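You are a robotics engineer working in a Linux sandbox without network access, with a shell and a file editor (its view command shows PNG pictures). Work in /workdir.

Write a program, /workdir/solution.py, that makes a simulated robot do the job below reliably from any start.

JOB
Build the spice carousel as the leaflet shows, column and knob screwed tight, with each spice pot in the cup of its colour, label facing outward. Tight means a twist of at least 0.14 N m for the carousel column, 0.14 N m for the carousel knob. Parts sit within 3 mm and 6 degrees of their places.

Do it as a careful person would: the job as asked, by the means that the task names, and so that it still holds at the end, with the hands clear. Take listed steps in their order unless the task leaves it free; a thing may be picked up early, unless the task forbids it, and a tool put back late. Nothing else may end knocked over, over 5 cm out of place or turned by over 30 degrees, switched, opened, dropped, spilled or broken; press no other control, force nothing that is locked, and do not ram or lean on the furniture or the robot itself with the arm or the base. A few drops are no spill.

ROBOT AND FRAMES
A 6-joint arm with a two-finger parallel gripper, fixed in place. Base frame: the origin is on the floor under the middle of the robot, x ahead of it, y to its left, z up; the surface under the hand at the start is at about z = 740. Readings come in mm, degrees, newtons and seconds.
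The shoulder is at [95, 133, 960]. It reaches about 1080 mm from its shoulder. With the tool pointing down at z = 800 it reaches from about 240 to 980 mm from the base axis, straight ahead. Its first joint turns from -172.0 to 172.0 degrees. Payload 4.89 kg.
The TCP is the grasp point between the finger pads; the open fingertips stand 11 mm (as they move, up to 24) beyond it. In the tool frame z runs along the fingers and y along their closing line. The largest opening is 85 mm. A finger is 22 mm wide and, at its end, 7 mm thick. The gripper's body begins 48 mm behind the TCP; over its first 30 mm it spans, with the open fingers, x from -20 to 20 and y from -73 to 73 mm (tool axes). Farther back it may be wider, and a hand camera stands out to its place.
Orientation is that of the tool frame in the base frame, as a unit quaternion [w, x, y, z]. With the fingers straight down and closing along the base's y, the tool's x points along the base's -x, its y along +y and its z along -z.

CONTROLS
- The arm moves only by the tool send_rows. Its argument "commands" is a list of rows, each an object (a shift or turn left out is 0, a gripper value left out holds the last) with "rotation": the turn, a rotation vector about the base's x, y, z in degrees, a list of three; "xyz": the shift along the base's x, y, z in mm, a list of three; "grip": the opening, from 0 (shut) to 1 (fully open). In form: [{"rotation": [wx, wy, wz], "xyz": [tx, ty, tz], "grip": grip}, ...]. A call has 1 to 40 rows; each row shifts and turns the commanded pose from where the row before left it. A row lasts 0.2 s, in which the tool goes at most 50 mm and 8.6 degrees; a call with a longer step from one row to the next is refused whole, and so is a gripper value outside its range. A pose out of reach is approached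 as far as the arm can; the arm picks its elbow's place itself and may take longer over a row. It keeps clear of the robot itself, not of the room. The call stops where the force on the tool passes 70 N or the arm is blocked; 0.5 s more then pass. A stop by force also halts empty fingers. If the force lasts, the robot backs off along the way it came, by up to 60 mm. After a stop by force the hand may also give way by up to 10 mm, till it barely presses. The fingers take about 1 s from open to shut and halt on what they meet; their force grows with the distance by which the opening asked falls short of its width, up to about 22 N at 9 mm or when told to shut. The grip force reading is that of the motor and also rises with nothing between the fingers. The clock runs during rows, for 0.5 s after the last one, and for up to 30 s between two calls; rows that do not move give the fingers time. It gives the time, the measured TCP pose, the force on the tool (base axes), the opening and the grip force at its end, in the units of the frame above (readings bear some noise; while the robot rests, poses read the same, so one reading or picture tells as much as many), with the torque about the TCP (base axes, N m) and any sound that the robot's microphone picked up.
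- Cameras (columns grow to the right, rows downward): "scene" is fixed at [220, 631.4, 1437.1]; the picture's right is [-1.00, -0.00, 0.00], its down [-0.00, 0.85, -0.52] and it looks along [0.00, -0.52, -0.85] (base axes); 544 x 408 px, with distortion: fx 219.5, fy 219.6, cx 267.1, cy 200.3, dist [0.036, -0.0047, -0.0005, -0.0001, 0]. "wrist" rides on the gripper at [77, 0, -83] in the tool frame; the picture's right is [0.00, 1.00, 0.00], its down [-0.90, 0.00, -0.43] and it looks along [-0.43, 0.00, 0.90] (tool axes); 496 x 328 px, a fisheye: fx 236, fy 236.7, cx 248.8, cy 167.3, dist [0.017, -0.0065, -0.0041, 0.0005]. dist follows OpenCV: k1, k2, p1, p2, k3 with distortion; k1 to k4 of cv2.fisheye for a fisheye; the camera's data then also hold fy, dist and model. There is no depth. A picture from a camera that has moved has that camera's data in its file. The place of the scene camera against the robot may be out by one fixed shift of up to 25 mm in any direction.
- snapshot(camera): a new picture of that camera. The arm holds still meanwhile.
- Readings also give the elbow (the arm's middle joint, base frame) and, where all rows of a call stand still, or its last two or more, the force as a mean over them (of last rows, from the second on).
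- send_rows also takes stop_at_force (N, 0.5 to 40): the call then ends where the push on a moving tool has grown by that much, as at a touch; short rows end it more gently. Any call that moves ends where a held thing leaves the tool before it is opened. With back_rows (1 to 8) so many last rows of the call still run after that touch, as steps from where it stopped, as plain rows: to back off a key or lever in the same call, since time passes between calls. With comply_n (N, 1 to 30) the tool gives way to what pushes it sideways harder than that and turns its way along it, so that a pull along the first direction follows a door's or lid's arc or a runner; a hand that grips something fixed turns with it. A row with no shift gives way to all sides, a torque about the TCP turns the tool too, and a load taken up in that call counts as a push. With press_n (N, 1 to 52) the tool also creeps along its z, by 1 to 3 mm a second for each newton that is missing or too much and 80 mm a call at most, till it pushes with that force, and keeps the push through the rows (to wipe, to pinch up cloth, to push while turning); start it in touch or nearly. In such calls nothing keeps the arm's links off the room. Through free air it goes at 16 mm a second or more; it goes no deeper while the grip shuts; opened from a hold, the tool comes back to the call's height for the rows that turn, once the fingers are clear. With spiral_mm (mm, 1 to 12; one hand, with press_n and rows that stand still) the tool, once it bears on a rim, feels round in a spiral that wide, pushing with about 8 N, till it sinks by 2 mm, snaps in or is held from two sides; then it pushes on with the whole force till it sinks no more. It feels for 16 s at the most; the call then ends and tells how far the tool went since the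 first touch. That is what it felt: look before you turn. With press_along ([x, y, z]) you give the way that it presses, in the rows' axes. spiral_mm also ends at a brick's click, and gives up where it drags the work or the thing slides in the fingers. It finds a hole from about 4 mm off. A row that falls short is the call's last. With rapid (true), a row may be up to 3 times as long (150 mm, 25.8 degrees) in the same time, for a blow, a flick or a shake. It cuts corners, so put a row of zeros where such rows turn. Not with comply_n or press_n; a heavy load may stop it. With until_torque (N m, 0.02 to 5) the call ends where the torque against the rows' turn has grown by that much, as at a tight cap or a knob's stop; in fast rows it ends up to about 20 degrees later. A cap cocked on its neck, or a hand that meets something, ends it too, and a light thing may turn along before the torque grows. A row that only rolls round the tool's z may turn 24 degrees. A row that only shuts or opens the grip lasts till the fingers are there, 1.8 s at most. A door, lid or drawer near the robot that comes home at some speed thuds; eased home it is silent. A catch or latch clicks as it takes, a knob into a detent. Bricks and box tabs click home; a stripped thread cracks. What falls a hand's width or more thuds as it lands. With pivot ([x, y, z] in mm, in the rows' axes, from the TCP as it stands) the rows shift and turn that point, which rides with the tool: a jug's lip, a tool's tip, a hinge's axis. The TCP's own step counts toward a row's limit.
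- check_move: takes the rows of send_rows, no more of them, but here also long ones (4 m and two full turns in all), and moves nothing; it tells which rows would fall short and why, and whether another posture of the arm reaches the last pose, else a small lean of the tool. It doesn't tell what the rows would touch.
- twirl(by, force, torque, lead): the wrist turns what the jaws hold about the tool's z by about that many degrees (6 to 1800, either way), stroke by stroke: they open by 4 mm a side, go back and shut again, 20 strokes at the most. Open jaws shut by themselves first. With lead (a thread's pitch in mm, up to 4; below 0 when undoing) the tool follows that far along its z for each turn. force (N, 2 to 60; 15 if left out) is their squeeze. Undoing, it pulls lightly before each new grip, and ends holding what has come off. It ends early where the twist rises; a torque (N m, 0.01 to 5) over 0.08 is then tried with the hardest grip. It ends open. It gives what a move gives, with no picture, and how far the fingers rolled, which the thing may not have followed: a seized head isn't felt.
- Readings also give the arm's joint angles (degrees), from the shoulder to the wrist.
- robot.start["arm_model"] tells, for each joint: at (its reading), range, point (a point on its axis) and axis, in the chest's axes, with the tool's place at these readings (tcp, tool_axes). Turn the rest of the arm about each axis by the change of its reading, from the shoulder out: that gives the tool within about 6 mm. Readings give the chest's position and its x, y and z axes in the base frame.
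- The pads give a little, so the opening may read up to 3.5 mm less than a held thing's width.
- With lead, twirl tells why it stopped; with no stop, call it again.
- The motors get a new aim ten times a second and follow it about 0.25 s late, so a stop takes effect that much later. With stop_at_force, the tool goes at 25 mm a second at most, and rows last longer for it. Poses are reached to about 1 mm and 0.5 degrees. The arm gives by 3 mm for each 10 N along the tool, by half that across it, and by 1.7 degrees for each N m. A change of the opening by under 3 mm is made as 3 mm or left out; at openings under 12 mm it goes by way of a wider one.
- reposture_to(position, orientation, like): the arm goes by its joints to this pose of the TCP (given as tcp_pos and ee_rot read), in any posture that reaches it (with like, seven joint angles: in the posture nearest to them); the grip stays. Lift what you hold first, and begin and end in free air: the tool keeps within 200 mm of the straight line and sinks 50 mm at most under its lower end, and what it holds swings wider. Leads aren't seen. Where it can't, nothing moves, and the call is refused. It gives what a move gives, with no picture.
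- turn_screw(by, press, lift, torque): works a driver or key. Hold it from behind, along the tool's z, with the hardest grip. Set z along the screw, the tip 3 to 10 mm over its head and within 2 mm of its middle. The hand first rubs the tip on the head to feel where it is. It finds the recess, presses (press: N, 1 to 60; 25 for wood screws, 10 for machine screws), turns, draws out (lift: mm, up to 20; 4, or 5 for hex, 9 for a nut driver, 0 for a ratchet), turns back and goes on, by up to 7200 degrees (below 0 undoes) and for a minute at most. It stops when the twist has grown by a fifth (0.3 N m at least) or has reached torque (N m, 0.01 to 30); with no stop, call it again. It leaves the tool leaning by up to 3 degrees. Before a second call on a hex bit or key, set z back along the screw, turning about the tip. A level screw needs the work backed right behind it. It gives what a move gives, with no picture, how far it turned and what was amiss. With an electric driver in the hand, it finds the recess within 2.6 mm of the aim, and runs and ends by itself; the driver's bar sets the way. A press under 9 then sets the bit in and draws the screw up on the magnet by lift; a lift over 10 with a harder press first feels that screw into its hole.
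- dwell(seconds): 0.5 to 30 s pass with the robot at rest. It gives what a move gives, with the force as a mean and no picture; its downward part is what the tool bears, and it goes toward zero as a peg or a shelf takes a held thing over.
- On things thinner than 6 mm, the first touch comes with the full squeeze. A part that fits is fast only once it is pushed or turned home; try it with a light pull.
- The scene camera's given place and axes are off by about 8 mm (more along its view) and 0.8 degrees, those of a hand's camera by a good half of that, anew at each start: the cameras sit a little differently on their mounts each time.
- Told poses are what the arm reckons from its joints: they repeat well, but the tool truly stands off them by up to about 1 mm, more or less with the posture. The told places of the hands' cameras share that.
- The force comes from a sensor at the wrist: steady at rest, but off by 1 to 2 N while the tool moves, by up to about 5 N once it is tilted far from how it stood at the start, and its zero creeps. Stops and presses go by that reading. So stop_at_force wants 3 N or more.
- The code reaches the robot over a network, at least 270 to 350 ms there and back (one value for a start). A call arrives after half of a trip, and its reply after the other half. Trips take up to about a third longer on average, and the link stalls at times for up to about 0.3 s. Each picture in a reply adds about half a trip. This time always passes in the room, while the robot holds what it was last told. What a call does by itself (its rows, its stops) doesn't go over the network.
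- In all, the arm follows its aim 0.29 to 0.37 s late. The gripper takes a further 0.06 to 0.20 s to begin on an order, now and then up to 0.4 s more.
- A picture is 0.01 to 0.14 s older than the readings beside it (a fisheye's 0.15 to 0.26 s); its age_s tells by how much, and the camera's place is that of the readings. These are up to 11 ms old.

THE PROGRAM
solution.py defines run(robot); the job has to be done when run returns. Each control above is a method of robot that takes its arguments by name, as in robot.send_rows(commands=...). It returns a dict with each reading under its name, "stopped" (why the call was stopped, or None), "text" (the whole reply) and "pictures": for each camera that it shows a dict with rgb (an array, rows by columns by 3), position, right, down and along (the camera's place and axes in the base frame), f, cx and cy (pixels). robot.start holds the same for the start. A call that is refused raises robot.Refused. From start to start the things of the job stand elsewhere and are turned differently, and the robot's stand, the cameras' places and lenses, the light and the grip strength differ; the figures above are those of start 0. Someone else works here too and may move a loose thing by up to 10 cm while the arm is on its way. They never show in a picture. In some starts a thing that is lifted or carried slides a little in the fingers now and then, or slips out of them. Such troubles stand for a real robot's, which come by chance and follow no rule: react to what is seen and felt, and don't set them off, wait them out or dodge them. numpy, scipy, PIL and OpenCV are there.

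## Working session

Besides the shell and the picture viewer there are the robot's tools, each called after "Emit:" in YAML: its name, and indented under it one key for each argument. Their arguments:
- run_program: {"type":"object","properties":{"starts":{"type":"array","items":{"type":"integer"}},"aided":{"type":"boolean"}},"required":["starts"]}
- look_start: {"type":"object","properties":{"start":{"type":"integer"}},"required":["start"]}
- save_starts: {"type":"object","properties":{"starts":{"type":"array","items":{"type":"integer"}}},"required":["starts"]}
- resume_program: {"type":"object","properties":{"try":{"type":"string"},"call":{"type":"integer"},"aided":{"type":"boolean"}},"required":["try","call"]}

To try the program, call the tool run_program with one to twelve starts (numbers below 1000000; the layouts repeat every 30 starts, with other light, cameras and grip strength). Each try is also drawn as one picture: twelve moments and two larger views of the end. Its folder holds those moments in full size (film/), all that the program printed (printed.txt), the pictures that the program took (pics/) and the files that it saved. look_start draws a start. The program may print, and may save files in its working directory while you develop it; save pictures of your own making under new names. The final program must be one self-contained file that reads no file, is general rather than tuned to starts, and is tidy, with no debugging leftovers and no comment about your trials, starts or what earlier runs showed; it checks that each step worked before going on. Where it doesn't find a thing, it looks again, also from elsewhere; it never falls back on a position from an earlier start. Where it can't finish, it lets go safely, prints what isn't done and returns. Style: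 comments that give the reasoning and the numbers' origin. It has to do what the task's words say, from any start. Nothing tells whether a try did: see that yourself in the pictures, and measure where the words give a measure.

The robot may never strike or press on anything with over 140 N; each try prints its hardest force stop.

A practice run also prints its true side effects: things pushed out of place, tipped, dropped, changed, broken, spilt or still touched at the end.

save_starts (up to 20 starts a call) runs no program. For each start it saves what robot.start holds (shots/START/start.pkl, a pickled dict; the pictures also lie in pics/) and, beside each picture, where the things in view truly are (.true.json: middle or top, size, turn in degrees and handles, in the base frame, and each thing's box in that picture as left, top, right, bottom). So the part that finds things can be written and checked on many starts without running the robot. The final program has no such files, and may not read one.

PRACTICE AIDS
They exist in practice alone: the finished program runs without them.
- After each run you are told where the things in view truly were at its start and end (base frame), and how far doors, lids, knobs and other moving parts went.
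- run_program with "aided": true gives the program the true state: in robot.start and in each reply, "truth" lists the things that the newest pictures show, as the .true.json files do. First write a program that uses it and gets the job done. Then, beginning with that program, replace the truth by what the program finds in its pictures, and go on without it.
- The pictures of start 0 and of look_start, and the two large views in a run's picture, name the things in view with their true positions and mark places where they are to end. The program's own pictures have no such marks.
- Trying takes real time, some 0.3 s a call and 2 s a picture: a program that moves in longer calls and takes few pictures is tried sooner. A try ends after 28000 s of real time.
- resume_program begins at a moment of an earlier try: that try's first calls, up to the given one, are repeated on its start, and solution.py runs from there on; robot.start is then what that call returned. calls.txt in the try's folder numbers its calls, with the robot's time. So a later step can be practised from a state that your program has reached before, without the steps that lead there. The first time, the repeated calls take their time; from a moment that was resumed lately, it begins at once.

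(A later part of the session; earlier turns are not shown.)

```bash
                raise Trouble('the carousel is not where it was')
            place = scene.goal(part, spin) @ self.grip
            if norm((place - hover)[:2, 3]) > 6 or norm(turn_between(place, hover)) > 6:
                continue
            arm.move([shifted(place, rise - UP * (HOVER - 7))], step=10)
            # A thread starts only 5 mm below its stud's top; a cup or spindle has the part by 5 mm short of home.
            if self.lower_onto(shifted(place, UP * THREAD.get(part.kind, 0)), 2.5 if part.kind in THREAD else 5):
                return
            arm.move([shifted(arm.pose, UP * (hover[2, 3] - arm.pose[2, 3]))], step=10)
        raise Trouble(f'the {part.name} does not go home')

    def screw_tight(self, part):
        """Runs the part down its thread till the wrist's sensor feels the twist.  Tells whether it did."""
        self.load, rolled = None, 0         # from here on the thread holds it, and it must not be lifted again
        for _ in range(5):
            # Twice the twist asked for leaves a margin and is still short of what the pads can pass on.
            reply = self.arm.note(self.robot.twirl(by=1800, force=20, torque=2 * TIGHT, lead=PITCH))
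            rolled += abs(reply['fingers rolled'])
            if 'torque' in (reply['stopped'] or ''):
                return rolled > 0.7 * 360 * THREAD[part.kind] / PITCH     # a thread that jams early is not home
        return False

    def goals(self, part):
        scene = self.scene
        if part.kind == 'pot':
            return [scene.goal(part)]
        if part.name == 'white wheel':       # cup above cup, as the leaflet shows
            return [scene.goal(part, bearing_of(scene.parts['black wheel'].pose[:3, 0]))]
        # With a gap between two cups facing the leaflet, the hand has most room at all four.
        spins = bearing_of(scene.leaflet.pose[:3, 0]) + np.arange(45, 405, 90 if part.kind == 'wheel' else 45)
        return [scene.goal(part, spin) for spin in spins]

    def parking(self, part, on_side):
        """Poses in which a part may be put down, in one list for each free spot."""
        attitudes = [spun(a) for a in range(0, 360, 45)]
        if on_side:
            attitudes = [part.lying(a) @ spun(roll) for a in range(0, 360, 45) for roll in (0, 45, 90, 135)]
        room = part.extent if on_side else part.radius
        return [[shifted(T, spot) for T in attitudes] for spot in self.free_spots(room, part.middle, [part])]

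    def set_down(self, goal):
        """Puts the load on the table, all the way from the pots' height by feel."""
        arm, part = self.arm, self.load
        self.travel(shifted(goal @ self.grip, UP * 80))
        self.measure_load(self.look())
        place = goal @ self.grip
        arm.move([shifted(place, UP * 80)], step=10)
        if not arm.follow([shifted(place, UP * 8)], step=5, stop_at_force=5):
            arm.follow([shifted(place, -UP * 8)], step=2, stop_at_force=4)
        if arm.pose[2, 3] > place[2, 3] + 6 or not self.holds(part):
            arm.move([shifted(arm.pose, UP * 30)], step=10)
            raise Trouble(f'the {part.name} did not get down to the table')
        part.pose = goal
        self.let_go(part)
        if not self.scene.measure(part, [self.look()]):
            raise Trouble(f'the {part.name} does not rest where it was put')

    def shift(self, part):
        """Stands a part on a free spot.  One that is upside down gets there in two goes, by way of its side."""
        for goals in self.parking(part, on_side=tilt_of(part.pose) > 135):
            plan = plan_grasp(self.scene, part, goals)
            if plan:
                self.take(part, plan[0])
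                return self.set_down(plan[1])
        raise Trouble(f'the {part.name} cannot be reached')

    # ---- the steps

    def mount(self, part):
        """Takes a part to its place on the carousel, and looks whether it sits right."""
        scene = self.scene
        for other in scene.loose:
            # The wheels are wider than the base, and the hand has to get at what stands beside them.
            if other is not part and other.distance(scene.base.foot + WHEEL_RADIUS * CIRCLE + UP * 25).min() < 5:
                self.shift(other)
        for _ in range(4):
            plan = part.upright and plan_grasp(scene, part, self.goals(part))
            if plan:
                break
            self.shift(part)
            if not self.find_carousel():
                raise Trouble('the carousel is not to be found')
        else:
            raise Trouble(f'there is no room to bring the {part.name} to its place')
        self.take(part, plan[0])
        spin = bearing_of(plan[1][:3, 0])
        self.fit_load(spin)
        part.pose = scene.goal(part, spin)
        scene.built.append(part)
        tight = part.kind not in THREAD or self.screw_tight(part)
        self.let_go(part)
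        if not tight:
            raise Unfinished(f'the {part.name} does not screw home')
        self.inspect([part], [self.look()])

    def inspect(self, parts, views):
        """Strikes off the mounted parts that are not seen to sit right, also at a second look from above."""
        scene = self.scene

        def wrong_in(views):
            errors = [scene.placing_error(part, views) for part in parts] if scene.track_carousel(views) else None
            return parts if errors is None else [
                part for part, (offset, turn) in zip(parts, errors) if offset > MOST_OFFSET or abs(turn) > MOST_TURN]
        wrong = wrong_in(views) and wrong_in(self.overhead())
        # A part that has been screwed home stays, whatever the pictures make of it.
        for part in wrong:
            if part.kind not in THREAD:
                scene.built.remove(part)
                raise Trouble(f'the {part.name} does not sit right')

    def overhead(self):
        height = self.scene.top_tier()[0].foot[2] - self.scene.table + 190
        return [self.view_over(self.scene.base.foot, height, turn) for turn in (-60, 60)]

    def empty_hand(self):
        """Puts down what the hand still holds, and draws it back from whatever it was at."""
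        arm, scene, part = self.arm, self.scene, self.load
        if part:
            part.pose = arm.pose @ inverse(self.grip)
        if part and self.holds(part):
            for goals in self.parking(part, on_side=False) + self.parking(part, on_side=True):
                merits = placing_merits(scene, part, self.grip, goals, arm.pose)
                if merits.max() > -np.inf:
                    return self.set_down(goals[merits.argmax()])
            raise Trouble(f'there is no room to put the {part.name} down')
        if part:        # it has dropped; straight down is the first guess
            part.pose = pose(scene.on_table(part.middle), UP * bearing_of(part.pose[:3, 0]))
        self.load = None
        arm.grip(max(arm.width, HOLDS[self.current.kind].opening))
        if arm.pose[2, 3] < scene.table + 260:
            arm.move([backed(arm.aim, STAND_OFF if arm.pose[2, 3] < scene.table + 130 else 40)], step=15)

    def recover(self, part):
        """After a trouble: empties the hand, and finds the carousel, the part and its neighbours anew."""
        scene = self.scene
        self.empty_hand()
        seen = self.find_carousel()
        views = self.search_for(part) if part not in scene.built else []
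        # Whatever moved the part may have moved those near it as well.
        for other in scene.loose:
            shown = [t for t in traces_of([other], views, scene.things()) if t.share > 0.7]
            if other is not part and len(shown) > 1 and not scene.measure(other, views):
                self.search_for(other)
        if not (seen or not part.upright or self.find_carousel()):      # a fallen wheel may be hiding it
            raise Trouble('the carousel is not to be found')

    def steps(self):
        """The leaflet's order.  Opposite cups are filled in turn, which keeps a wheel level."""
        parts = self.scene.parts
        lower, upper = ([f'{parts[wheel].cups[k]} pot' for k in (0, 2, 1, 3)] for wheel in ('black wheel', 'white wheel'))
        stack = list(STACK)
        return [parts[name] for name in stack[:3] + lower + stack[3:] + upper]

    def next_step(self):
        return next((part for part in self.steps() if part not in self.scene.built), None)

    def build(self):
        scene = self.scene
        for number in range(3):
            try:
                self.survey(number)
                break
            except Trouble as trouble:
                print(f'Survey: {trouble}.')
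        else:
            raise Unfinished('the parts were not all found')
        self.find_carousel()
        troubles = Counter()
        troubled = False
        while troubled or self.next_step():
            part = self.next_step() or self.current
            try:
                if troubled:
                    self.recover(self.current)
                    troubled = False
                    continue
                self.current = part
                self.mount(part)
                tier = scene.top_tier()
                if len(tier) == 5 and part in tier:      # later pots may have jogged the earlier ones
                    self.inspect(tier[1:], self.overhead())
                print(f'The {part.name} is in its place.')
            except Trouble as trouble:
                print(f'At the {part.name}: {trouble}.')
                troubled = True
                troubles[part.name] += 1
                if troubles[part.name] == ATTEMPTS:
                    raise Unfinished(trouble) from trouble
        self.view_over(scene.base.foot, 350)


def run(robot):
    job = Job(robot)
    try:
        job.build()
    except Unfinished as reason:
        print('Not done:', reason)


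'''
open('/workdir/src/h_job.py','w').write(head+body)
s=open('/workdir/src/a_head.py').read()
s=s.replace("from collections import namedtuple","from collections import Counter, namedtuple")
s=s.replace('''may mend."""
''','''may mend."""


class Unfinished(Exception):
    """The job cannot be brought to its end."""
''')
open('/workdir/src/a_head.py','w').write(s)
s=open('/workdir/src/c_shapes.py').read()
s=s.replace("CUP_RADIUS, CUP_CIRCLE, CUP_TOP, PLATE_TOP = 26.3, 66.0, 20.0, 4.0","WHEEL_RADIUS, PLATE_TOP = 96.5, 4.0\nCUP_RADIUS, CUP_CIRCLE, CUP_TOP = 26.3, 66.0, 20.0").replace("'wheel': [(0, 0, 96.5, 0","'wheel': [(0, 0, WHEEL_RADIUS, 0")
open('/workdir/src/c_shapes.py','w').write(s)
E
python3 build.py; python3 -c "
import pickle;print(pickle.load(open('/workdir/shots/0/start.pkl','rb')).keys())"
```

```text
1690 lines
dict_keys(['stopped', 'text', 'time', 'tcp_pos', 'ee_rot', 'ft_force', 'ft_torque', 'width', 'grasp_force', 'joint angles', 'elbow', 'chest position', 'chest axes', 'pictures', 'arm_model'])
```

```bash
cd /workdir && ls && wc -l src/*.py && cat build.py && cat src/a_head.py src/b_arm.py
```

```text
build.py
cal5.npy
cam.py
collect.py
collect_run.py
data16.py
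lay.py
lg.sh
lib0.py
mont.py
o.png
off.py
pics
runs
shots
snaps.py
solution.py
src
src_016
start0
t.py
t2.py
v
vis0.py
  100 src/a_head.py
  125 src/b_arm.py
  201 src/c_shapes.py
  255 src/d_vision.py
   98 src/e_finding.py
  327 src/f_scene.py
  134 src/g_plan.py
  449 src/h_job.py
   89 src/z_dev.py
 1778 total
import glob,sys
fs=sorted(glob.glob('/workdir/src/[a-y]_*.py'))+(['/workdir/src/z_dev.py'] if 'dev' in sys.argv else [])
s=''.join(open(f).read() for f in fs)
compile(s,'solution.py','exec'); open('/workdir/solution.py','w').write(s); print(len(s.split('\n')),'lines')
"""Builds the spice carousel with one arm and its wrist camera.

The order is the leaflet's: bearing, black wheel, column, lower pots, bearing,
white wheel, knob, upper pots.  Every part is modelled as a few cylinders.  The
one model serves to measure the part (its outline is fitted to the edges in the
pictures) and to keep the hand clear of it.  Each part is looked at just before
it is taken, again in the hand, and once more in its place.

Units are mm, degrees, newtons and pixels.  A pose is a 4 x 4 matrix.
"""
import copy
import heapq
import itertools
import math
from collections import Counter, namedtuple

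import cv2
import numpy as np
from scipy.optimize import linear_sum_assignment
from scipy.spatial.transform import Rotation

UP = np.array([0.0, 0.0, 1.0])


class Trouble(Exception):
    """A step went wrong in a way that another look and another attempt may mend."""


class Unfinished(Exception):
    """The job cannot be brought to its end."""


# ---------------------------------------------------------------- geometry

def norm(v):
    return np.linalg.norm(v, axis=-1)


def unit(v):
    return v / (norm(v)[..., None] + 1e-12)


def wrap(angle):
    return (angle + 180) % 360 - 180


def bearing_of(v):
    """The compass angle of a vector, from the base's x towards its y."""
    return np.degrees(np.arctan2(v[..., 1], v[..., 0]))


def heading(angle):
    a = np.radians(angle)
    return np.stack([np.cos(a), np.sin(a), 0 * a], -1)


def pose(position=(0, 0, 0), turn=(0, 0, 0)):
    T = np.eye(4)
    T[:3, :3] = Rotation.from_rotvec(turn, degrees=True).as_matrix()
    T[:3, 3] = position
    return T


def spun(angle):
    return pose(turn=(0, 0, angle))


def shifted(T, by):
    T = T.copy()
    T[..., :3, 3] += by
    return T


def backed(T, distance):
    """The hand's pose drawn back along its fingers."""
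    return shifted(T, -distance * T[..., :3, 2])


def inverse(T):
    return np.linalg.inv(T)


def apply(T, points):
    return points @ np.swapaxes(T[..., :3, :3], -1, -2) + (T[..., None, :3, 3] if T.ndim > 2 else T[:3, 3])


def turn_between(A, B):
    """The rotation vector about the base's axes that takes pose A to pose B."""
    return Rotation.from_matrix(B[..., :3, :3] @ np.swapaxes(A[..., :3, :3], -1, -2)).as_rotvec(degrees=True)


def tilt_of(T):
    return math.degrees(math.acos(np.clip(T[2, 2], -1, 1)))


def hand_pose(position, yaw, pitch=0):
    """Fingers down, camera on the side opposite to `yaw`; `pitch` leans the fingertips towards `yaw`."""
    return pose(position, (0, 0, yaw)) @ pose(turn=(0, 180 - pitch, 0))


# ---------------------------------------------------------------- the arm

# Link lengths, read from robot.start["arm_model"].
SHOULDER = np.array([60.0, 0.0, 960.0])
UPPER_ARM, FOREARM, SIDE_STEP, WRIST_STEP, TOOL_LENGTH = 425, 392, 134, 100, 242
FULL_OPENING = 85


def posture(position, tool_z):
    """The arm's shape for a tool position and direction (arrays of them, too).

    Returns the tool's axes with the last joint at zero, three points along the
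    wrist, and whether the arm can stand so.
    """
    wrist = position - TOOL_LENGTH * tool_z
    w = wrist - SHOULDER
    radius = norm(w[..., :2])
    first = bearing_of(w) - np.degrees(np.arcsin(np.minimum(SIDE_STEP / radius, 1)))
    side = heading(first + 90)
    back = unit(np.cross(side, tool_z))
    knuckle = wrist + WRIST_STEP * back
    forearm_end = knuckle - SIDE_STEP * side
    span = forearm_end - SHOULDER
    stretch = norm(span)
    bend = (UPPER_ARM ** 2 + stretch ** 2 - FOREARM ** 2) / (2 * UPPER_ARM * stretch)
    second = 90 - np.degrees(np.arcsin(span[..., 2] / stretch) + np.arccos(np.minimum(bend, 1)))
    # check_move reports the robot's own body where the wrist comes within 280 mm of the first
    # axis, and where the upper arm leans back by over 10 to 18 degrees while turned to the left.
    possible = ((stretch < UPPER_ARM + FOREARM - 8) & (radius > 290)
                & (second > np.interp(first, [20, 40, 85], [-28, -15, -8])))
    axes = np.stack([back, np.cross(tool_z, back), tool_z], -1)
    return axes, np.stack([wrist, knuckle, forearm_end], -2), possible


def last_joint(T):
    axes = posture(T[..., :3, 3], T[..., :3, 2])[0]
    return bearing_of(np.einsum('...ij,...i->...j', axes, T[..., :3, 0]))


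def reachable(T):
    return posture(T[..., :3, 3], T[..., :3, 2])[2] & (abs(last_joint(T)) < 171)


def posed(position, tool_z, roll):
    """The pose (or poses) with that position, direction of the fingers and angle of the last joint."""
    T = np.tile(np.eye(4), position.shape[:-1] + (1, 1))
    T[..., :3, 3] = position
    T[..., :3, :3] = posture(position, tool_z)[0] @ Rotation.from_rotvec(roll * UP, degrees=True).as_matrix()
    return T


def between(A, B, step, turn_step=7.0):
    """Poses from A (left out) to B on a straight line.

    The last joint is interpolated rather than the orientation, so the wrist
    never tries the way round that lies beyond its stop.
    """
    rolls = last_joint(A), last_joint(B)
    count = max(1, math.ceil(norm(B[:3, 3] - A[:3, 3]) / step))
    while True:
        s = np.linspace(0, 1, count + 1)[:, None]
        T = posed(A[:3, 3] + s * (B[:3, 3] - A[:3, 3]), unit(A[:3, 2] + s * (B[:3, 2] - A[:3, 2])),
                  rolls[0] + s * (rolls[1] - rolls[0]))
        largest = norm(turn_between(T[:-1], T[1:])).max()
        if largest <= turn_step:
            return T[1:]
        count = max(count + 1, math.ceil(count * largest / turn_step))


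class Arm:
    """Turns poses into rows, and keeps the newest readings."""

    def __init__(self, robot):
        self.robot = robot
        self.note(robot.start)

    def note(self, reading):
        """Takes in a reply.  The next rows start from the pose that it tells."""
        self.reading = reading
        self.pose = pose(reading['tcp_pos'])
        self.pose[:3, :3] = Rotation.from_quat(np.roll(reading['ee_rot'], -1)).as_matrix()
        self.aim = self.pose
        self.width = reading['width']
        return reading

    def send(self, rows, **options):
        return self.note(self.robot.send_rows(commands=rows, **options))

    def follow(self, corners, step=45, opening=None, **options):
        """Goes through the poses in straight lines.  Returns why it stopped short, or None."""
        rows, here = [], self.aim
        for corner in corners:
            for T in between(here, corner, step):
                rows.append({'xyz': (T[:3, 3] - here[:3, 3]).tolist(), 'rotation': turn_between(here, T).tolist()})
                here = T
            rows.append({})     # a still row keeps the corner sharp and lets the arm settle
        if opening is not None:
            rows[0]['grip'] = opening / FULL_OPENING
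        for first in range(0, len(rows), 40):
            reading = self.send(rows[first:first + 40], **options)
            if reading['stopped']:
                return reading['stopped']
            if 'out of reach' in reading['text']:
                return 'out of reach'
        # A move ends some 0.3 mm off at random, while the commanded pose stays true.  So a small
        # miss is mostly noise and only a share of it is booked as an error of the aim.
        miss, twist = self.pose[:3, 3] - here[:3, 3], turn_between(here, self.pose)
        if norm(miss) < 1.5 and norm(twist) < 1:
            self.aim = pose(here[:3, 3] + 0.3 * miss, 0.3 * twist) @ shifted(here, -here[:3, 3])
        return None

    def move(self, corners, **options):
        """A move through free air, which has to arrive."""
        stop = self.follow(corners, **options)
        if not stop and norm(self.pose[:3, 3] - corners[-1][:3, 3]) > 1.2:
            stop = self.follow(corners[-1:], **options)
        if stop:
            raise Trouble(f'the arm stopped on its way ({stop})')

    def grip(self, opening):
        aim = self.aim
        self.send([{'grip': opening / FULL_OPENING}, {}])
        self.aim = aim
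```

```bash
cd /workdir && cat src/c_shapes.py src/d_vision.py
```

```text
# ---------------------------------------------------------------- shapes

WHEEL_RADIUS, PLATE_TOP = 96.5, 4.0
CUP_RADIUS, CUP_CIRCLE, CUP_TOP = 26.3, 66.0, 20.0
LID_TOP, DOT_HEIGHT, DOT_CIRCLE = 73.5, 74.0, 13.2

# Each solid is a list of cylinders (x, y, radius, bottom, top) in the part's own frame, which
# has its origin in the middle of the foot.  The sizes were measured in the wrist camera's pictures.
SOLIDS = {
    'base': [(0, 0, 79.5, 0, 8), (0, 0, 6, 14, 53), (0, 0, 4, 53, 66)],
    'bearing': [(0, 0, 17.7, 0, 9)],
    'wheel': [(0, 0, WHEEL_RADIUS, 0, PLATE_TOP), (0, 0, 16, PLATE_TOP, 30)]
    + [(*CUP_CIRCLE * heading(a)[:2], CUP_RADIUS, PLATE_TOP, CUP_TOP) for a in (0, 90, 180, 270)],
    'column': [(0, 0, 13, 0, 70), (0, 0, 6, 70, 110), (0, 0, 4, 110, 123)],
    'knob': [(0, 0, 15, 0, 17), (0, 0, 8, 17, 27), (0, 0, 13, 27, 36)],
    'pot': [(0, 0, 22, 1, 71), (0, 0, 20.8, 71, LID_TOP)],
}
# Mouths of holes and cups, and the dot on a lid (x, y, radius, height): further edges, which hide nothing.
MOUTHS = {
    'pot': [(DOT_CIRCLE, 0, 4.5, DOT_HEIGHT)],
    'bearing': [(0, 0, 6.7, 9)],
    'wheel': [(0, 0, 6.5, 30)] + [(*CUP_CIRCLE * heading(a)[:2], 22.8, CUP_TOP) for a in (0, 90, 180, 270)],
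}
# The heights above the table at which the stacked parts' feet come to rest, in the leaflet's order.
STACK = {'first bearing': 14, 'black wheel': 23, 'column': 54,
         'second bearing': 124.6, 'white wheel': 133.6, 'knob': 165}
POT_BANDS = (8, 49.5, 58)       # heights of the label's borders and of the lid's lower edge


class Part:
    """A thing of the job.  A pot's x axis points to its label, a wheel's to its first cup."""

    def __init__(self, kind, name, place=None):
        self.kind, self.name, self.pose = kind, name, place
        self.solid = np.array(SOLIDS[kind], float)
        self.height, self.radius = self.solid[:, 4].max(), self.solid[0, 2]
        self.extent = math.hypot(self.radius, self.height / 2)
        self.cups = []          # a wheel's cup colours, counter-clockwise
        self.agreement = 0.0    # with the pictures in which it was found

    @property
    def foot(self):
        return self.pose[:3, 3]

    @property
    def middle(self):
        return apply(self.pose, UP * self.height / 2)

    @property
    def upright(self):
        return tilt_of(self.pose) < 5

    def at(self, place):
        """A copy in another pose, to try against the pictures."""
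        trial = copy.copy(self)
        trial.pose = place
        return trial

    def lying(self, angle):
        """The pose on its side, with its middle over the origin and its top towards that compass angle."""
        return pose(UP * self.radius, UP * angle) @ pose(turn=(0, 90, 0)) @ pose(-UP * self.height / 2)

    def attitudes(self):
        """The poses in which it can come to rest over the origin.  Both faces of a bearing are alike."""
        if self.kind == 'wheel':        # it falls flat, but may end up leaning on something
            return [pose()] + [pose(UP * self.radius * math.sin(math.radians(tilt)), tilt * heading(a))
                               for tilt in (10, 20) for a in range(0, 360, 45)]
        inverted = [pose(UP * self.height, (180, 0, 0))] * (self.kind in ('pot', 'knob'))
        return [pose()] + inverted + [self.lying(a) for a in range(0, 360, 20)]

    def distance(self, points):
        """How far the points are from the part (negative inside)."""
        p = apply(inverse(self.pose), points)[..., None, :]
        x, y, radius, bottom, top = self.solid.T
        out = np.hypot(p[..., 0] - x, p[..., 1] - y) - radius
        up = np.maximum(bottom - p[..., 2], p[..., 2] - top)
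        return (np.hypot(np.maximum(out, 0), np.maximum(up, 0)) + np.minimum(np.maximum(out, up), 0)).min(-1)

    def rim_points(self):
        """Points all over the part's walls, in its own frame."""
        return np.concatenate([[x, y, z] + radius * heading(np.linspace(0, 360, 8 + int(radius / 2), endpoint=False))
                               for x, y, radius, bottom, top in self.solid
                               for z in np.linspace(bottom, top, 2 + int((top - bottom) / 20))])

    def hides(self, points, eye):
        """Which of the points lie behind the part, seen from the eye."""
        to_part = inverse(self.pose)
        p = apply(to_part, points)[:, None]
        ray = apply(to_part, eye) - p + 1e-9
        # The cylinders are shrunk a little so that they do not hide their own edges.
        x, y, radius, bottom, top = (self.solid + [0, 0, -0.4, 0.4, -0.4]).T
        dx, dy = p[..., 0] - x, p[..., 1] - y
        a = ray[..., 0] ** 2 + ray[..., 1] ** 2
        b = (dx * ray[..., 0] + dy * ray[..., 1]) / a
        half = np.sqrt(np.maximum(b * b - (dx * dx + dy * dy - radius ** 2) / a, 0))
        ends = (bottom - p[..., 2]) / ray[..., 2], (top - p[..., 2]) / ray[..., 2]
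        enter = np.maximum(np.maximum(-b - half, np.minimum(*ends)), 0)
        leave = np.minimum(np.minimum(-b + half, np.maximum(*ends)), 1)
        return (leave > enter).any(1)

    def outline(self, eye, spacing):
        """Points on the edges that face the eye and the edges' directions, in the part's frame."""
        eye = apply(inverse(self.pose), eye)
        points, directions = [], []

        def add_arc(x, y, radius, z, wanted):
            angles = np.linspace(0, 360, max(12, int(2 * math.pi * radius / spacing)), endpoint=False)
            angles = angles[wanted(heading(angles))]
            points.append([x, y, z] + radius * heading(angles))
            directions.append(heading(angles + 90))

        for x, y, radius, bottom, top in self.solid:
            view = (eye - [x, y, 0]) * [1, 1, 0]
            # Where the wall looks narrow, its two rims blur into one and only the outer is of use.
            wide = (top - bottom) * norm(view) / norm(eye - [x, y, top]) > 2.5 * spacing
            for z, face_seen in ((top, eye[2] > top), (bottom, eye[2] < bottom)):
                if self.kind == 'pot' and z == 71:
                    continue        # the lid's shoulder is rounded and shows no edge
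                if face_seen:
                    add_arc(x, y, radius, z, lambda out: (out @ view < radius) | wide)
                else:
                    add_arc(x, y, radius, z, lambda out: out @ view > radius)
            if wide and norm(view) > radius:
                heights = np.arange(bottom + spacing, top - spacing / 2, spacing * norm(eye) / norm(view))
                for side in (-1, 1):
                    out = heading(bearing_of(view) + side * math.degrees(math.acos(radius / norm(view))))
                    points.append([x, y, 0] + radius * out + heights[:, None] * UP)
                    directions.append(np.tile(UP, (len(heights), 1)))
        for x, y, radius, z in MOUTHS.get(self.kind, []):
            add_arc(x, y, radius, z, lambda out: np.full(len(out), eye[2] > z))
        if self.kind == 'pot' and tilt_of(self.pose) > 30:      # the bands tell a fallen pot's ends apart
            for z in POT_BANDS:
                add_arc(0, 0, self.radius, z, lambda out: out @ unit(eye * [1, 1, 0]) > 0.5)
        return np.concatenate(points), np.concatenate(directions)


class Leaflet:
    """An A3 sheet that leans back by 27 degrees on a stand.  Its x axis points back from its lower edge."""
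    HALF_WIDTH, LENGTH, DEPTH = 210, 297, 200
    SLOPE = np.array([math.sin(math.radians(27)), 0, math.cos(math.radians(27))])
    kind, name, extent = 'leaflet', 'leaflet', 290

    def __init__(self, place):
        self.pose = place

    @property
    def middle(self):
        return apply(self.pose, self.SLOPE * self.LENGTH / 2)

    def distance(self, points):
        x, y, z = apply(inverse(self.pose), points).T
        section = np.max([z * self.SLOPE[0] - x * self.SLOPE[2], x - self.DEPTH, z - self.LENGTH * self.SLOPE[2]], 0)
        return np.hypot(np.maximum(section, 0), np.maximum(abs(y) - self.HALF_WIDTH, 0))

    def rim_points(self):
        return np.array([self.SLOPE * up + [0, side, 0] for up in np.linspace(0, self.LENGTH, 5)
                         for side in np.linspace(-self.HALF_WIDTH, self.HALF_WIDTH, 7)])

    def hides(self, points, eye):
        return np.zeros(len(points), bool)      # the hand looks from in front of it

    def outline(self, eye, spacing):
        across = np.arange(-self.HALF_WIDTH, self.HALF_WIDTH, 2 * spacing)[:, None] * [0, 1, 0]
        upward = np.arange(0, self.LENGTH, 2 * spacing)[:, None] * self.SLOPE
        side = np.array([0, self.HALF_WIDTH, 0])
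        return (np.concatenate([across, upward - side, upward + side]),
                np.array([unit(side)] * len(across) + [self.SLOPE] * 2 * len(upward)))


def fingertip(opening):
    """How far the fingertips stand beyond the TCP: 11 mm when open, more as their 57 mm links swing in."""
    return math.sqrt(57.1 ** 2 - (opening / 2 - 4.9) ** 2) - 32


def hand_boxes(opening):
    """Pad, finger, knuckle, links and palm of one side, as (half width in x, y from, y to, z from, z to)."""
    tip, y = fingertip(opening), opening / 2
    return [(11, y, y + 7.5, tip - 18, tip), (11, y, y + 13, tip - 42, tip - 18), (14, y, y + 31, tip - 62, tip - 42),
            (19, max(y - 6, 12), max(y + 31, 66), -90, tip - 60), (20, 0, 40, -90, -48)]


def box_points(half, y0, y1, z0, z1, spacing):
    """Points on the surface of a box, and on its mirror image on the other side of the hand."""
    axes = [np.linspace(a, b, math.ceil((b - a) / spacing) + 1) for a, b in ((-half, half), (y0, y1), (z0, z1))]
    grid = np.stack(np.meshgrid(*axes), -1).reshape(-1, 3)
    grid = grid[((grid == grid.min(0)) | (grid == grid.max(0))).any(1)]
    return grid, grid * [1, -1, 1]


def balls(points, radius=0.0):
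    return np.column_stack([points, np.full(len(points), radius)])


def hand_body(opening):
    """The hand as balls (x, y, z, radius) in the tool frame: fingers, cable box, housing, camera and its bracket."""
    fingers = np.concatenate([side for box in hand_boxes(opening) for side in box_points(*box, spacing=14)])
    cable_box = np.concatenate(box_points(13, 0, 18, -124, -84, spacing=14)) - [43, 0, 0]
    return np.concatenate([balls(fingers), balls(cable_box), balls([(0, 0, z) for z in range(-110, -220, -25)], 42),
                           balls([(82, 0, -97), (54, 0, -115)], 25)])


# ---------------------------------------------------------------- pictures

CAMERA_PLACE = np.array([77.0, 0.0, -83.0])     # in the tool frame, as the task gives it


class Camera:
    """The wrist camera's mount.  `error` is its true pose in the frame of the told one."""

    def __init__(self, start, tool):
        self.told = np.eye(4)
        self.told[:3, :3] = tool[:3, :3].T @ self.axes(start['pictures']['wrist'])
        self.told[:3, 3] = CAMERA_PLACE
        self.error = np.eye(4)

    @staticmethod
    def axes(picture):
        return Rotation.from_matrix(np.column_stack([picture[k] for k in ('right', 'down', 'along')])).as_matrix()


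class View:
    """One picture of the wrist camera, with the means to look up places and edges in it."""

    def __init__(self, picture, camera, tcp, opening):
        self.lens, self.camera = picture, camera
        self.image = picture['rgb'].astype(np.float32)
        # The told camera position is off by a shift that is fixed in the room, so it is rebuilt from the TCP.
        self.told = np.eye(4)
        self.told[:3, :3] = camera.axes(picture)
        self.tool = self.told @ inverse(camera.told)
        self.tool[:3, 3] = tcp
        self.told[:3, 3] = apply(self.tool, CAMERA_PLACE)
        self.opening = opening
        self.free = self.free_of_hand()
        self.edges = edge_field(self.image)

    @property
    def pose(self):
        return self.told @ self.camera.error

    @property
    def eye(self):
        return self.pose[:3, 3]

    def project(self, points, place=None):
        place = self.pose if place is None else place
        x, y, z = np.moveaxis((points - place[:3, 3]) @ place[:3, :3], -1, 0)
        lens, k = self.lens, self.lens['dist']
        radius = np.hypot(x, y) + 1e-9
        angle = np.minimum(np.arctan2(radius, z), 1.4)
        a2 = angle * angle
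        scale = angle * (1 + a2 * (k[0] + a2 * (k[1] + a2 * (k[2] + a2 * k[3])))) / radius
        return np.stack([lens['cx'] + lens['f'] * x * scale, lens['cy'] + lens['fy'] * y * scale], -1)

    def free_of_hand(self):
        """The mask of pixels inside the lens's circle that do not show the hand."""
        mask = np.zeros(self.image.shape[:2], np.uint8)
        cv2.circle(mask, (round(self.lens['cx']), round(self.lens['cy'])), round(1.06 * self.lens['f']), 1, -1)
        for box in hand_boxes(self.opening):
            for side in box_points(*box, spacing=8):
                self.blank(mask, apply(self.tool, side))
        return cv2.erode(mask, np.ones((5, 5), np.uint8), borderType=cv2.BORDER_CONSTANT, borderValue=0)

    def free_of(self, things):
        """The mask of pixels that show neither the hand nor any of the things."""
        mask = np.ones_like(self.free)
        for thing in things:
            self.blank(mask, apply(thing.pose, thing.rim_points()))
        return self.free & cv2.erode(mask, np.ones((7, 7), np.uint8))

    def blank(self, mask, points):
        cv2.fillConvexPoly(mask, cv2.convexHull(self.project(points).round().astype(np.int32)), 0)

    def sees(self, pixels):
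        return sample(self.free, pixels, cv2.INTER_NEAREST) > 0

    def pixel_size(self, point):
        return norm(point - self.eye) / self.lens['f']


def sample(image, pixels, how=cv2.INTER_LINEAR):
    """The image's values at an array of pixel positions; zero outside."""
    flat = pixels.reshape(-1, 2).astype(np.float32)
    padded = np.resize(flat, (len(flat) // 1000 + 1, 1000, 2))      # remap wants a picture of modest sides
    values = cv2.remap(image, padded, None, how)
    return values.reshape(-1, *image.shape[2:])[:len(flat)].reshape(pixels.shape[:-1] + image.shape[2:])


def edge_field(image):
    """Per pixel the edge's normal, as a vector at twice its angle so that its sign does not matter.

    The length nears 1 for any edge that stands well out of the picture's grain.
    """
    smooth = cv2.GaussianBlur(np.sqrt(np.maximum(image, 0) + 10), (0, 0), 0.7)
    gx, gy = cv2.Sobel(smooth, -1, 1, 0), cv2.Sobel(smooth, -1, 0, 1)
    xx, yy, xy = (gx * gx).sum(2), (gy * gy).sum(2), (gx * gy).sum(2)
    power = xx + yy
    grain = np.median(power[power > 0]) if power.any() else 1
    return np.dstack([xx - yy, 2 * xy]) / (power + 8 * grain)[..., None]


class Trace:
    """The stretches of a part's outline that one view shows."""

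    def __init__(self, part, view, others=()):
        self.view = view
        points, directions = part.outline(view.eye, 2 * view.pixel_size(part.middle))
        world = apply(part.pose, points)
        seen = view.sees(view.project(world)) & ~part.hides(world, view.eye)
        facing = max(1, (~part.hides(world, view.eye)).sum())
        for other in others:
            if other is not part and seen.any():
                seen[seen] = ~other.hides(world[seen], view.eye)
        self.share = seen.sum() / facing
        self.points = world[seen]
        self.pixels = view.project(self.points)
        self.along = unit(view.project(self.points + 0.1 * directions[seen] @ part.pose[:3, :3].T) - self.pixels)
        self.normal = self.along[:, ::-1] * [1, -1]

    def support(self, pixels=None):
        """Per point, from -1 to 1, whether the picture has an edge that runs as the outline does."""
        pixels = self.pixels if pixels is None else pixels
        nx, ny = self.normal.T
        field = sample(self.view.edges, pixels)
        return field[..., 0] * (nx * nx - ny * ny) + field[..., 1] * 2 * nx * ny

    def offsets(self, reach):
        """How far along each normal the picture's edge lies, and a weight for it."""
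        steps = np.arange(-reach - 1, reach + 1.01, 0.25)
        line = self.pixels[:, None] + steps[:, None] * self.normal[:, None]
        profile = sum(sample(self.view.image, line + k * self.along[:, None], cv2.INTER_CUBIC) for k in (-1, 0, 1))
        slope, steps = norm(profile[:, 6:] - profile[:, :-6]), steps[3:-3]
        left, mid, right = slope[:, :-2], slope[:, 1:-1], slope[:, 2:]
        merit = np.where((mid > left) & (mid >= right), mid, 0) * np.exp(-(steps[1:-1] / reach) ** 2)
        pick = np.arange(len(merit)), merit.argmax(1)
        fine = np.clip((left - right)[pick] / (2 * (left - 2 * mid + right)[pick] - 1e-6), -1, 1)
        offset = steps[1:-1][pick[1]] + 0.25 * fine
        support = self.support(self.pixels + offset[:, None] * self.normal)
        return offset, np.maximum(support, 0) ** 2 * (merit[pick] > 0)

    def response(self, motions):
        """Pixels along the normal that each point moves under each of the small motions."""
        return np.stack([((self.view.project(apply(M, self.points)) - self.pixels) * self.normal).sum(1)
                         for M in motions], 1)


class Freedom:
    """The ways in which a part's pose may differ from the guess, each with its likely size."""

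    def __init__(self, slides=(), turns=(), pivot=(0, 0, 0)):
        self.twists = np.array([[*s, 0, 0, 0] for s in slides] + [[0, 0, 0, *t] for t in turns], float)
        self.pivot = np.array(pivot, float)

    def motion(self, amounts):
        """The motion for amounts given in units of the likely sizes."""
        twist = amounts @ self.twists
        return pose(self.pivot + twist[:3], twist[3:]) @ pose(-self.pivot)

    def probes(self):
        return [self.motion(0.01 * row) for row in np.eye(len(self.twists))]


def level(part, spread=5.0):
    """The freedom of a part that rests on something level.  An upright round part's outline does not tell its spin."""
    turns = [UP * spread] if part.kind == 'wheel' or 5 < tilt_of(part.pose) < 175 else []
    return Freedom([(spread, 0, 0), (0, spread, 0)], turns, part.middle)


def tipping(part, spread):
    """The freedom of a part that may be propped up anyhow."""
    axes = part.pose[:3, :3].T
    return Freedom(spread * np.eye(3), spread * axes[:3 if part.kind == 'wheel' else 2] * min(2, 60 / part.extent), part.middle)


def traces_of(parts, views, others=()):
    """The outlines of which enough shows to measure by.  Of a large part a short arc will do."""
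    traces = [Trace(part, view, others) for part in parts for view in views]
    return [t for t in traces if t.share > 0.3 or len(t.points) > 50]


def agreement(traces):
    return float(np.concatenate([t.support() for t in traces]).mean()) if traces else 0.0


def robust_step(response, offset, weight, drift):
    """Least squares in which far-off edges count little; `drift` pulls back towards the first guess."""
    step = np.zeros(response.shape[1])
    for scale in (1.5, 1.0, 0.7, 0.5, 0.5):
        # Neighbouring points err together, so each counts as if it were good to a pixel only.
        w = weight / (1 + ((offset - response @ step) / scale) ** 2)
        step = np.linalg.solve((response.T * w) @ response + np.eye(len(step)), (response.T * w) @ offset - drift)
    return step


def fit(parts, views, freedom, others=(), search=0.0):
    """Moves the parts, as one body, onto their edges in the views.  Returns the agreement, 1 at best.

    With `search`, poses up to that many likely sizes away are tried first.
    """
    total = np.zeros(len(freedom.twists))
    for reach in ([None] if search else []) + [3, 2, 1.5]:
        traces = traces_of(parts, views, others)
        if not traces:
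            return 0.0
        if reach:
            offset, weight = np.concatenate([t.offsets(reach) for t in traces], 1)
            response = np.concatenate([t.response(freedom.probes()) for t in traces]) * 100
            step = robust_step(response, offset, weight, total)
        else:
            step = coarse_search(traces, freedom, search)
        for part in parts:
            part.pose = freedom.motion(step) @ part.pose
        total += step
    return agreement(traces_of(parts, views, others))


def coarse_search(traces, freedom, search):
    """The amounts of motion, on a grid two pixels fine, that put most of the outline on edges."""
    flows = [np.stack([t.view.project(apply(M, t.points)) - t.pixels for M in freedom.probes()]) * 100 for t in traces]
    speed = np.max([norm(flow).mean(1) for flow in flows], 0) * search
    counts = np.ceil(speed / 2 * min(1, (6000 / np.prod(speed + 1)) ** (1 / len(speed)))).astype(int)
    grid = np.array(list(itertools.product(*[np.linspace(-search, search, 2 * n + 1) for n in counts])))
    merit = sum(t.support(t.pixels + np.tensordot(grid, flow, 1)).sum(1) for t, flow in zip(traces, flows))
    return grid[(merit * (1 - 0.1 * (grid ** 2).mean(1) / search ** 2)).argmax()]


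def calibrate(camera, parts, views):
    """Fits the camera's mounting error and the places of the large parts to all views at once.

    The error turns with the hand while the parts stay, so views from different sides tell them apart.
    """
    mount = Freedom(np.eye(3) * 5, np.eye(3) * 0.7)      # the task: a good half of 8 mm and 0.8 degrees
    total = np.zeros(6)
    for reach in (8, 6, 4, 3, 2, 1.5, 1.5):
        freedoms = [level(part) for part in parts]
        ends = np.cumsum([6] + [len(f.twists) for f in freedoms])
        rows, found = [], []
        for part, freedom, first in zip(parts, freedoms, ends):
            for trace in traces_of([part], views, parts):
                place = trace.view.pose
                row = np.zeros((len(trace.points), ends[-1]))
                row[:, :6] = trace.response([place @ inverse(place @ M) for M in mount.probes()])
                row[:, first:first + len(freedom.twists)] = trace.response(freedom.probes())
                rows.append(row * 100)
                found.append(trace.offsets(reach))
        offset, weight = np.concatenate(found, 1)
        coarse = max(1, reach / 2)
        step = robust_step(np.concatenate(rows) / coarse, offset / coarse, weight, np.pad(total, (0, ends[-1] - 6)))
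        total += step[:6]
        camera.error = mount.motion(total)
        for part, freedom, first in zip(parts, freedoms, ends):
            part.pose = freedom.motion(step[first:first + len(freedom.twists)]) @ part.pose
    for view in views:
        view.free = view.free_of_hand()
```

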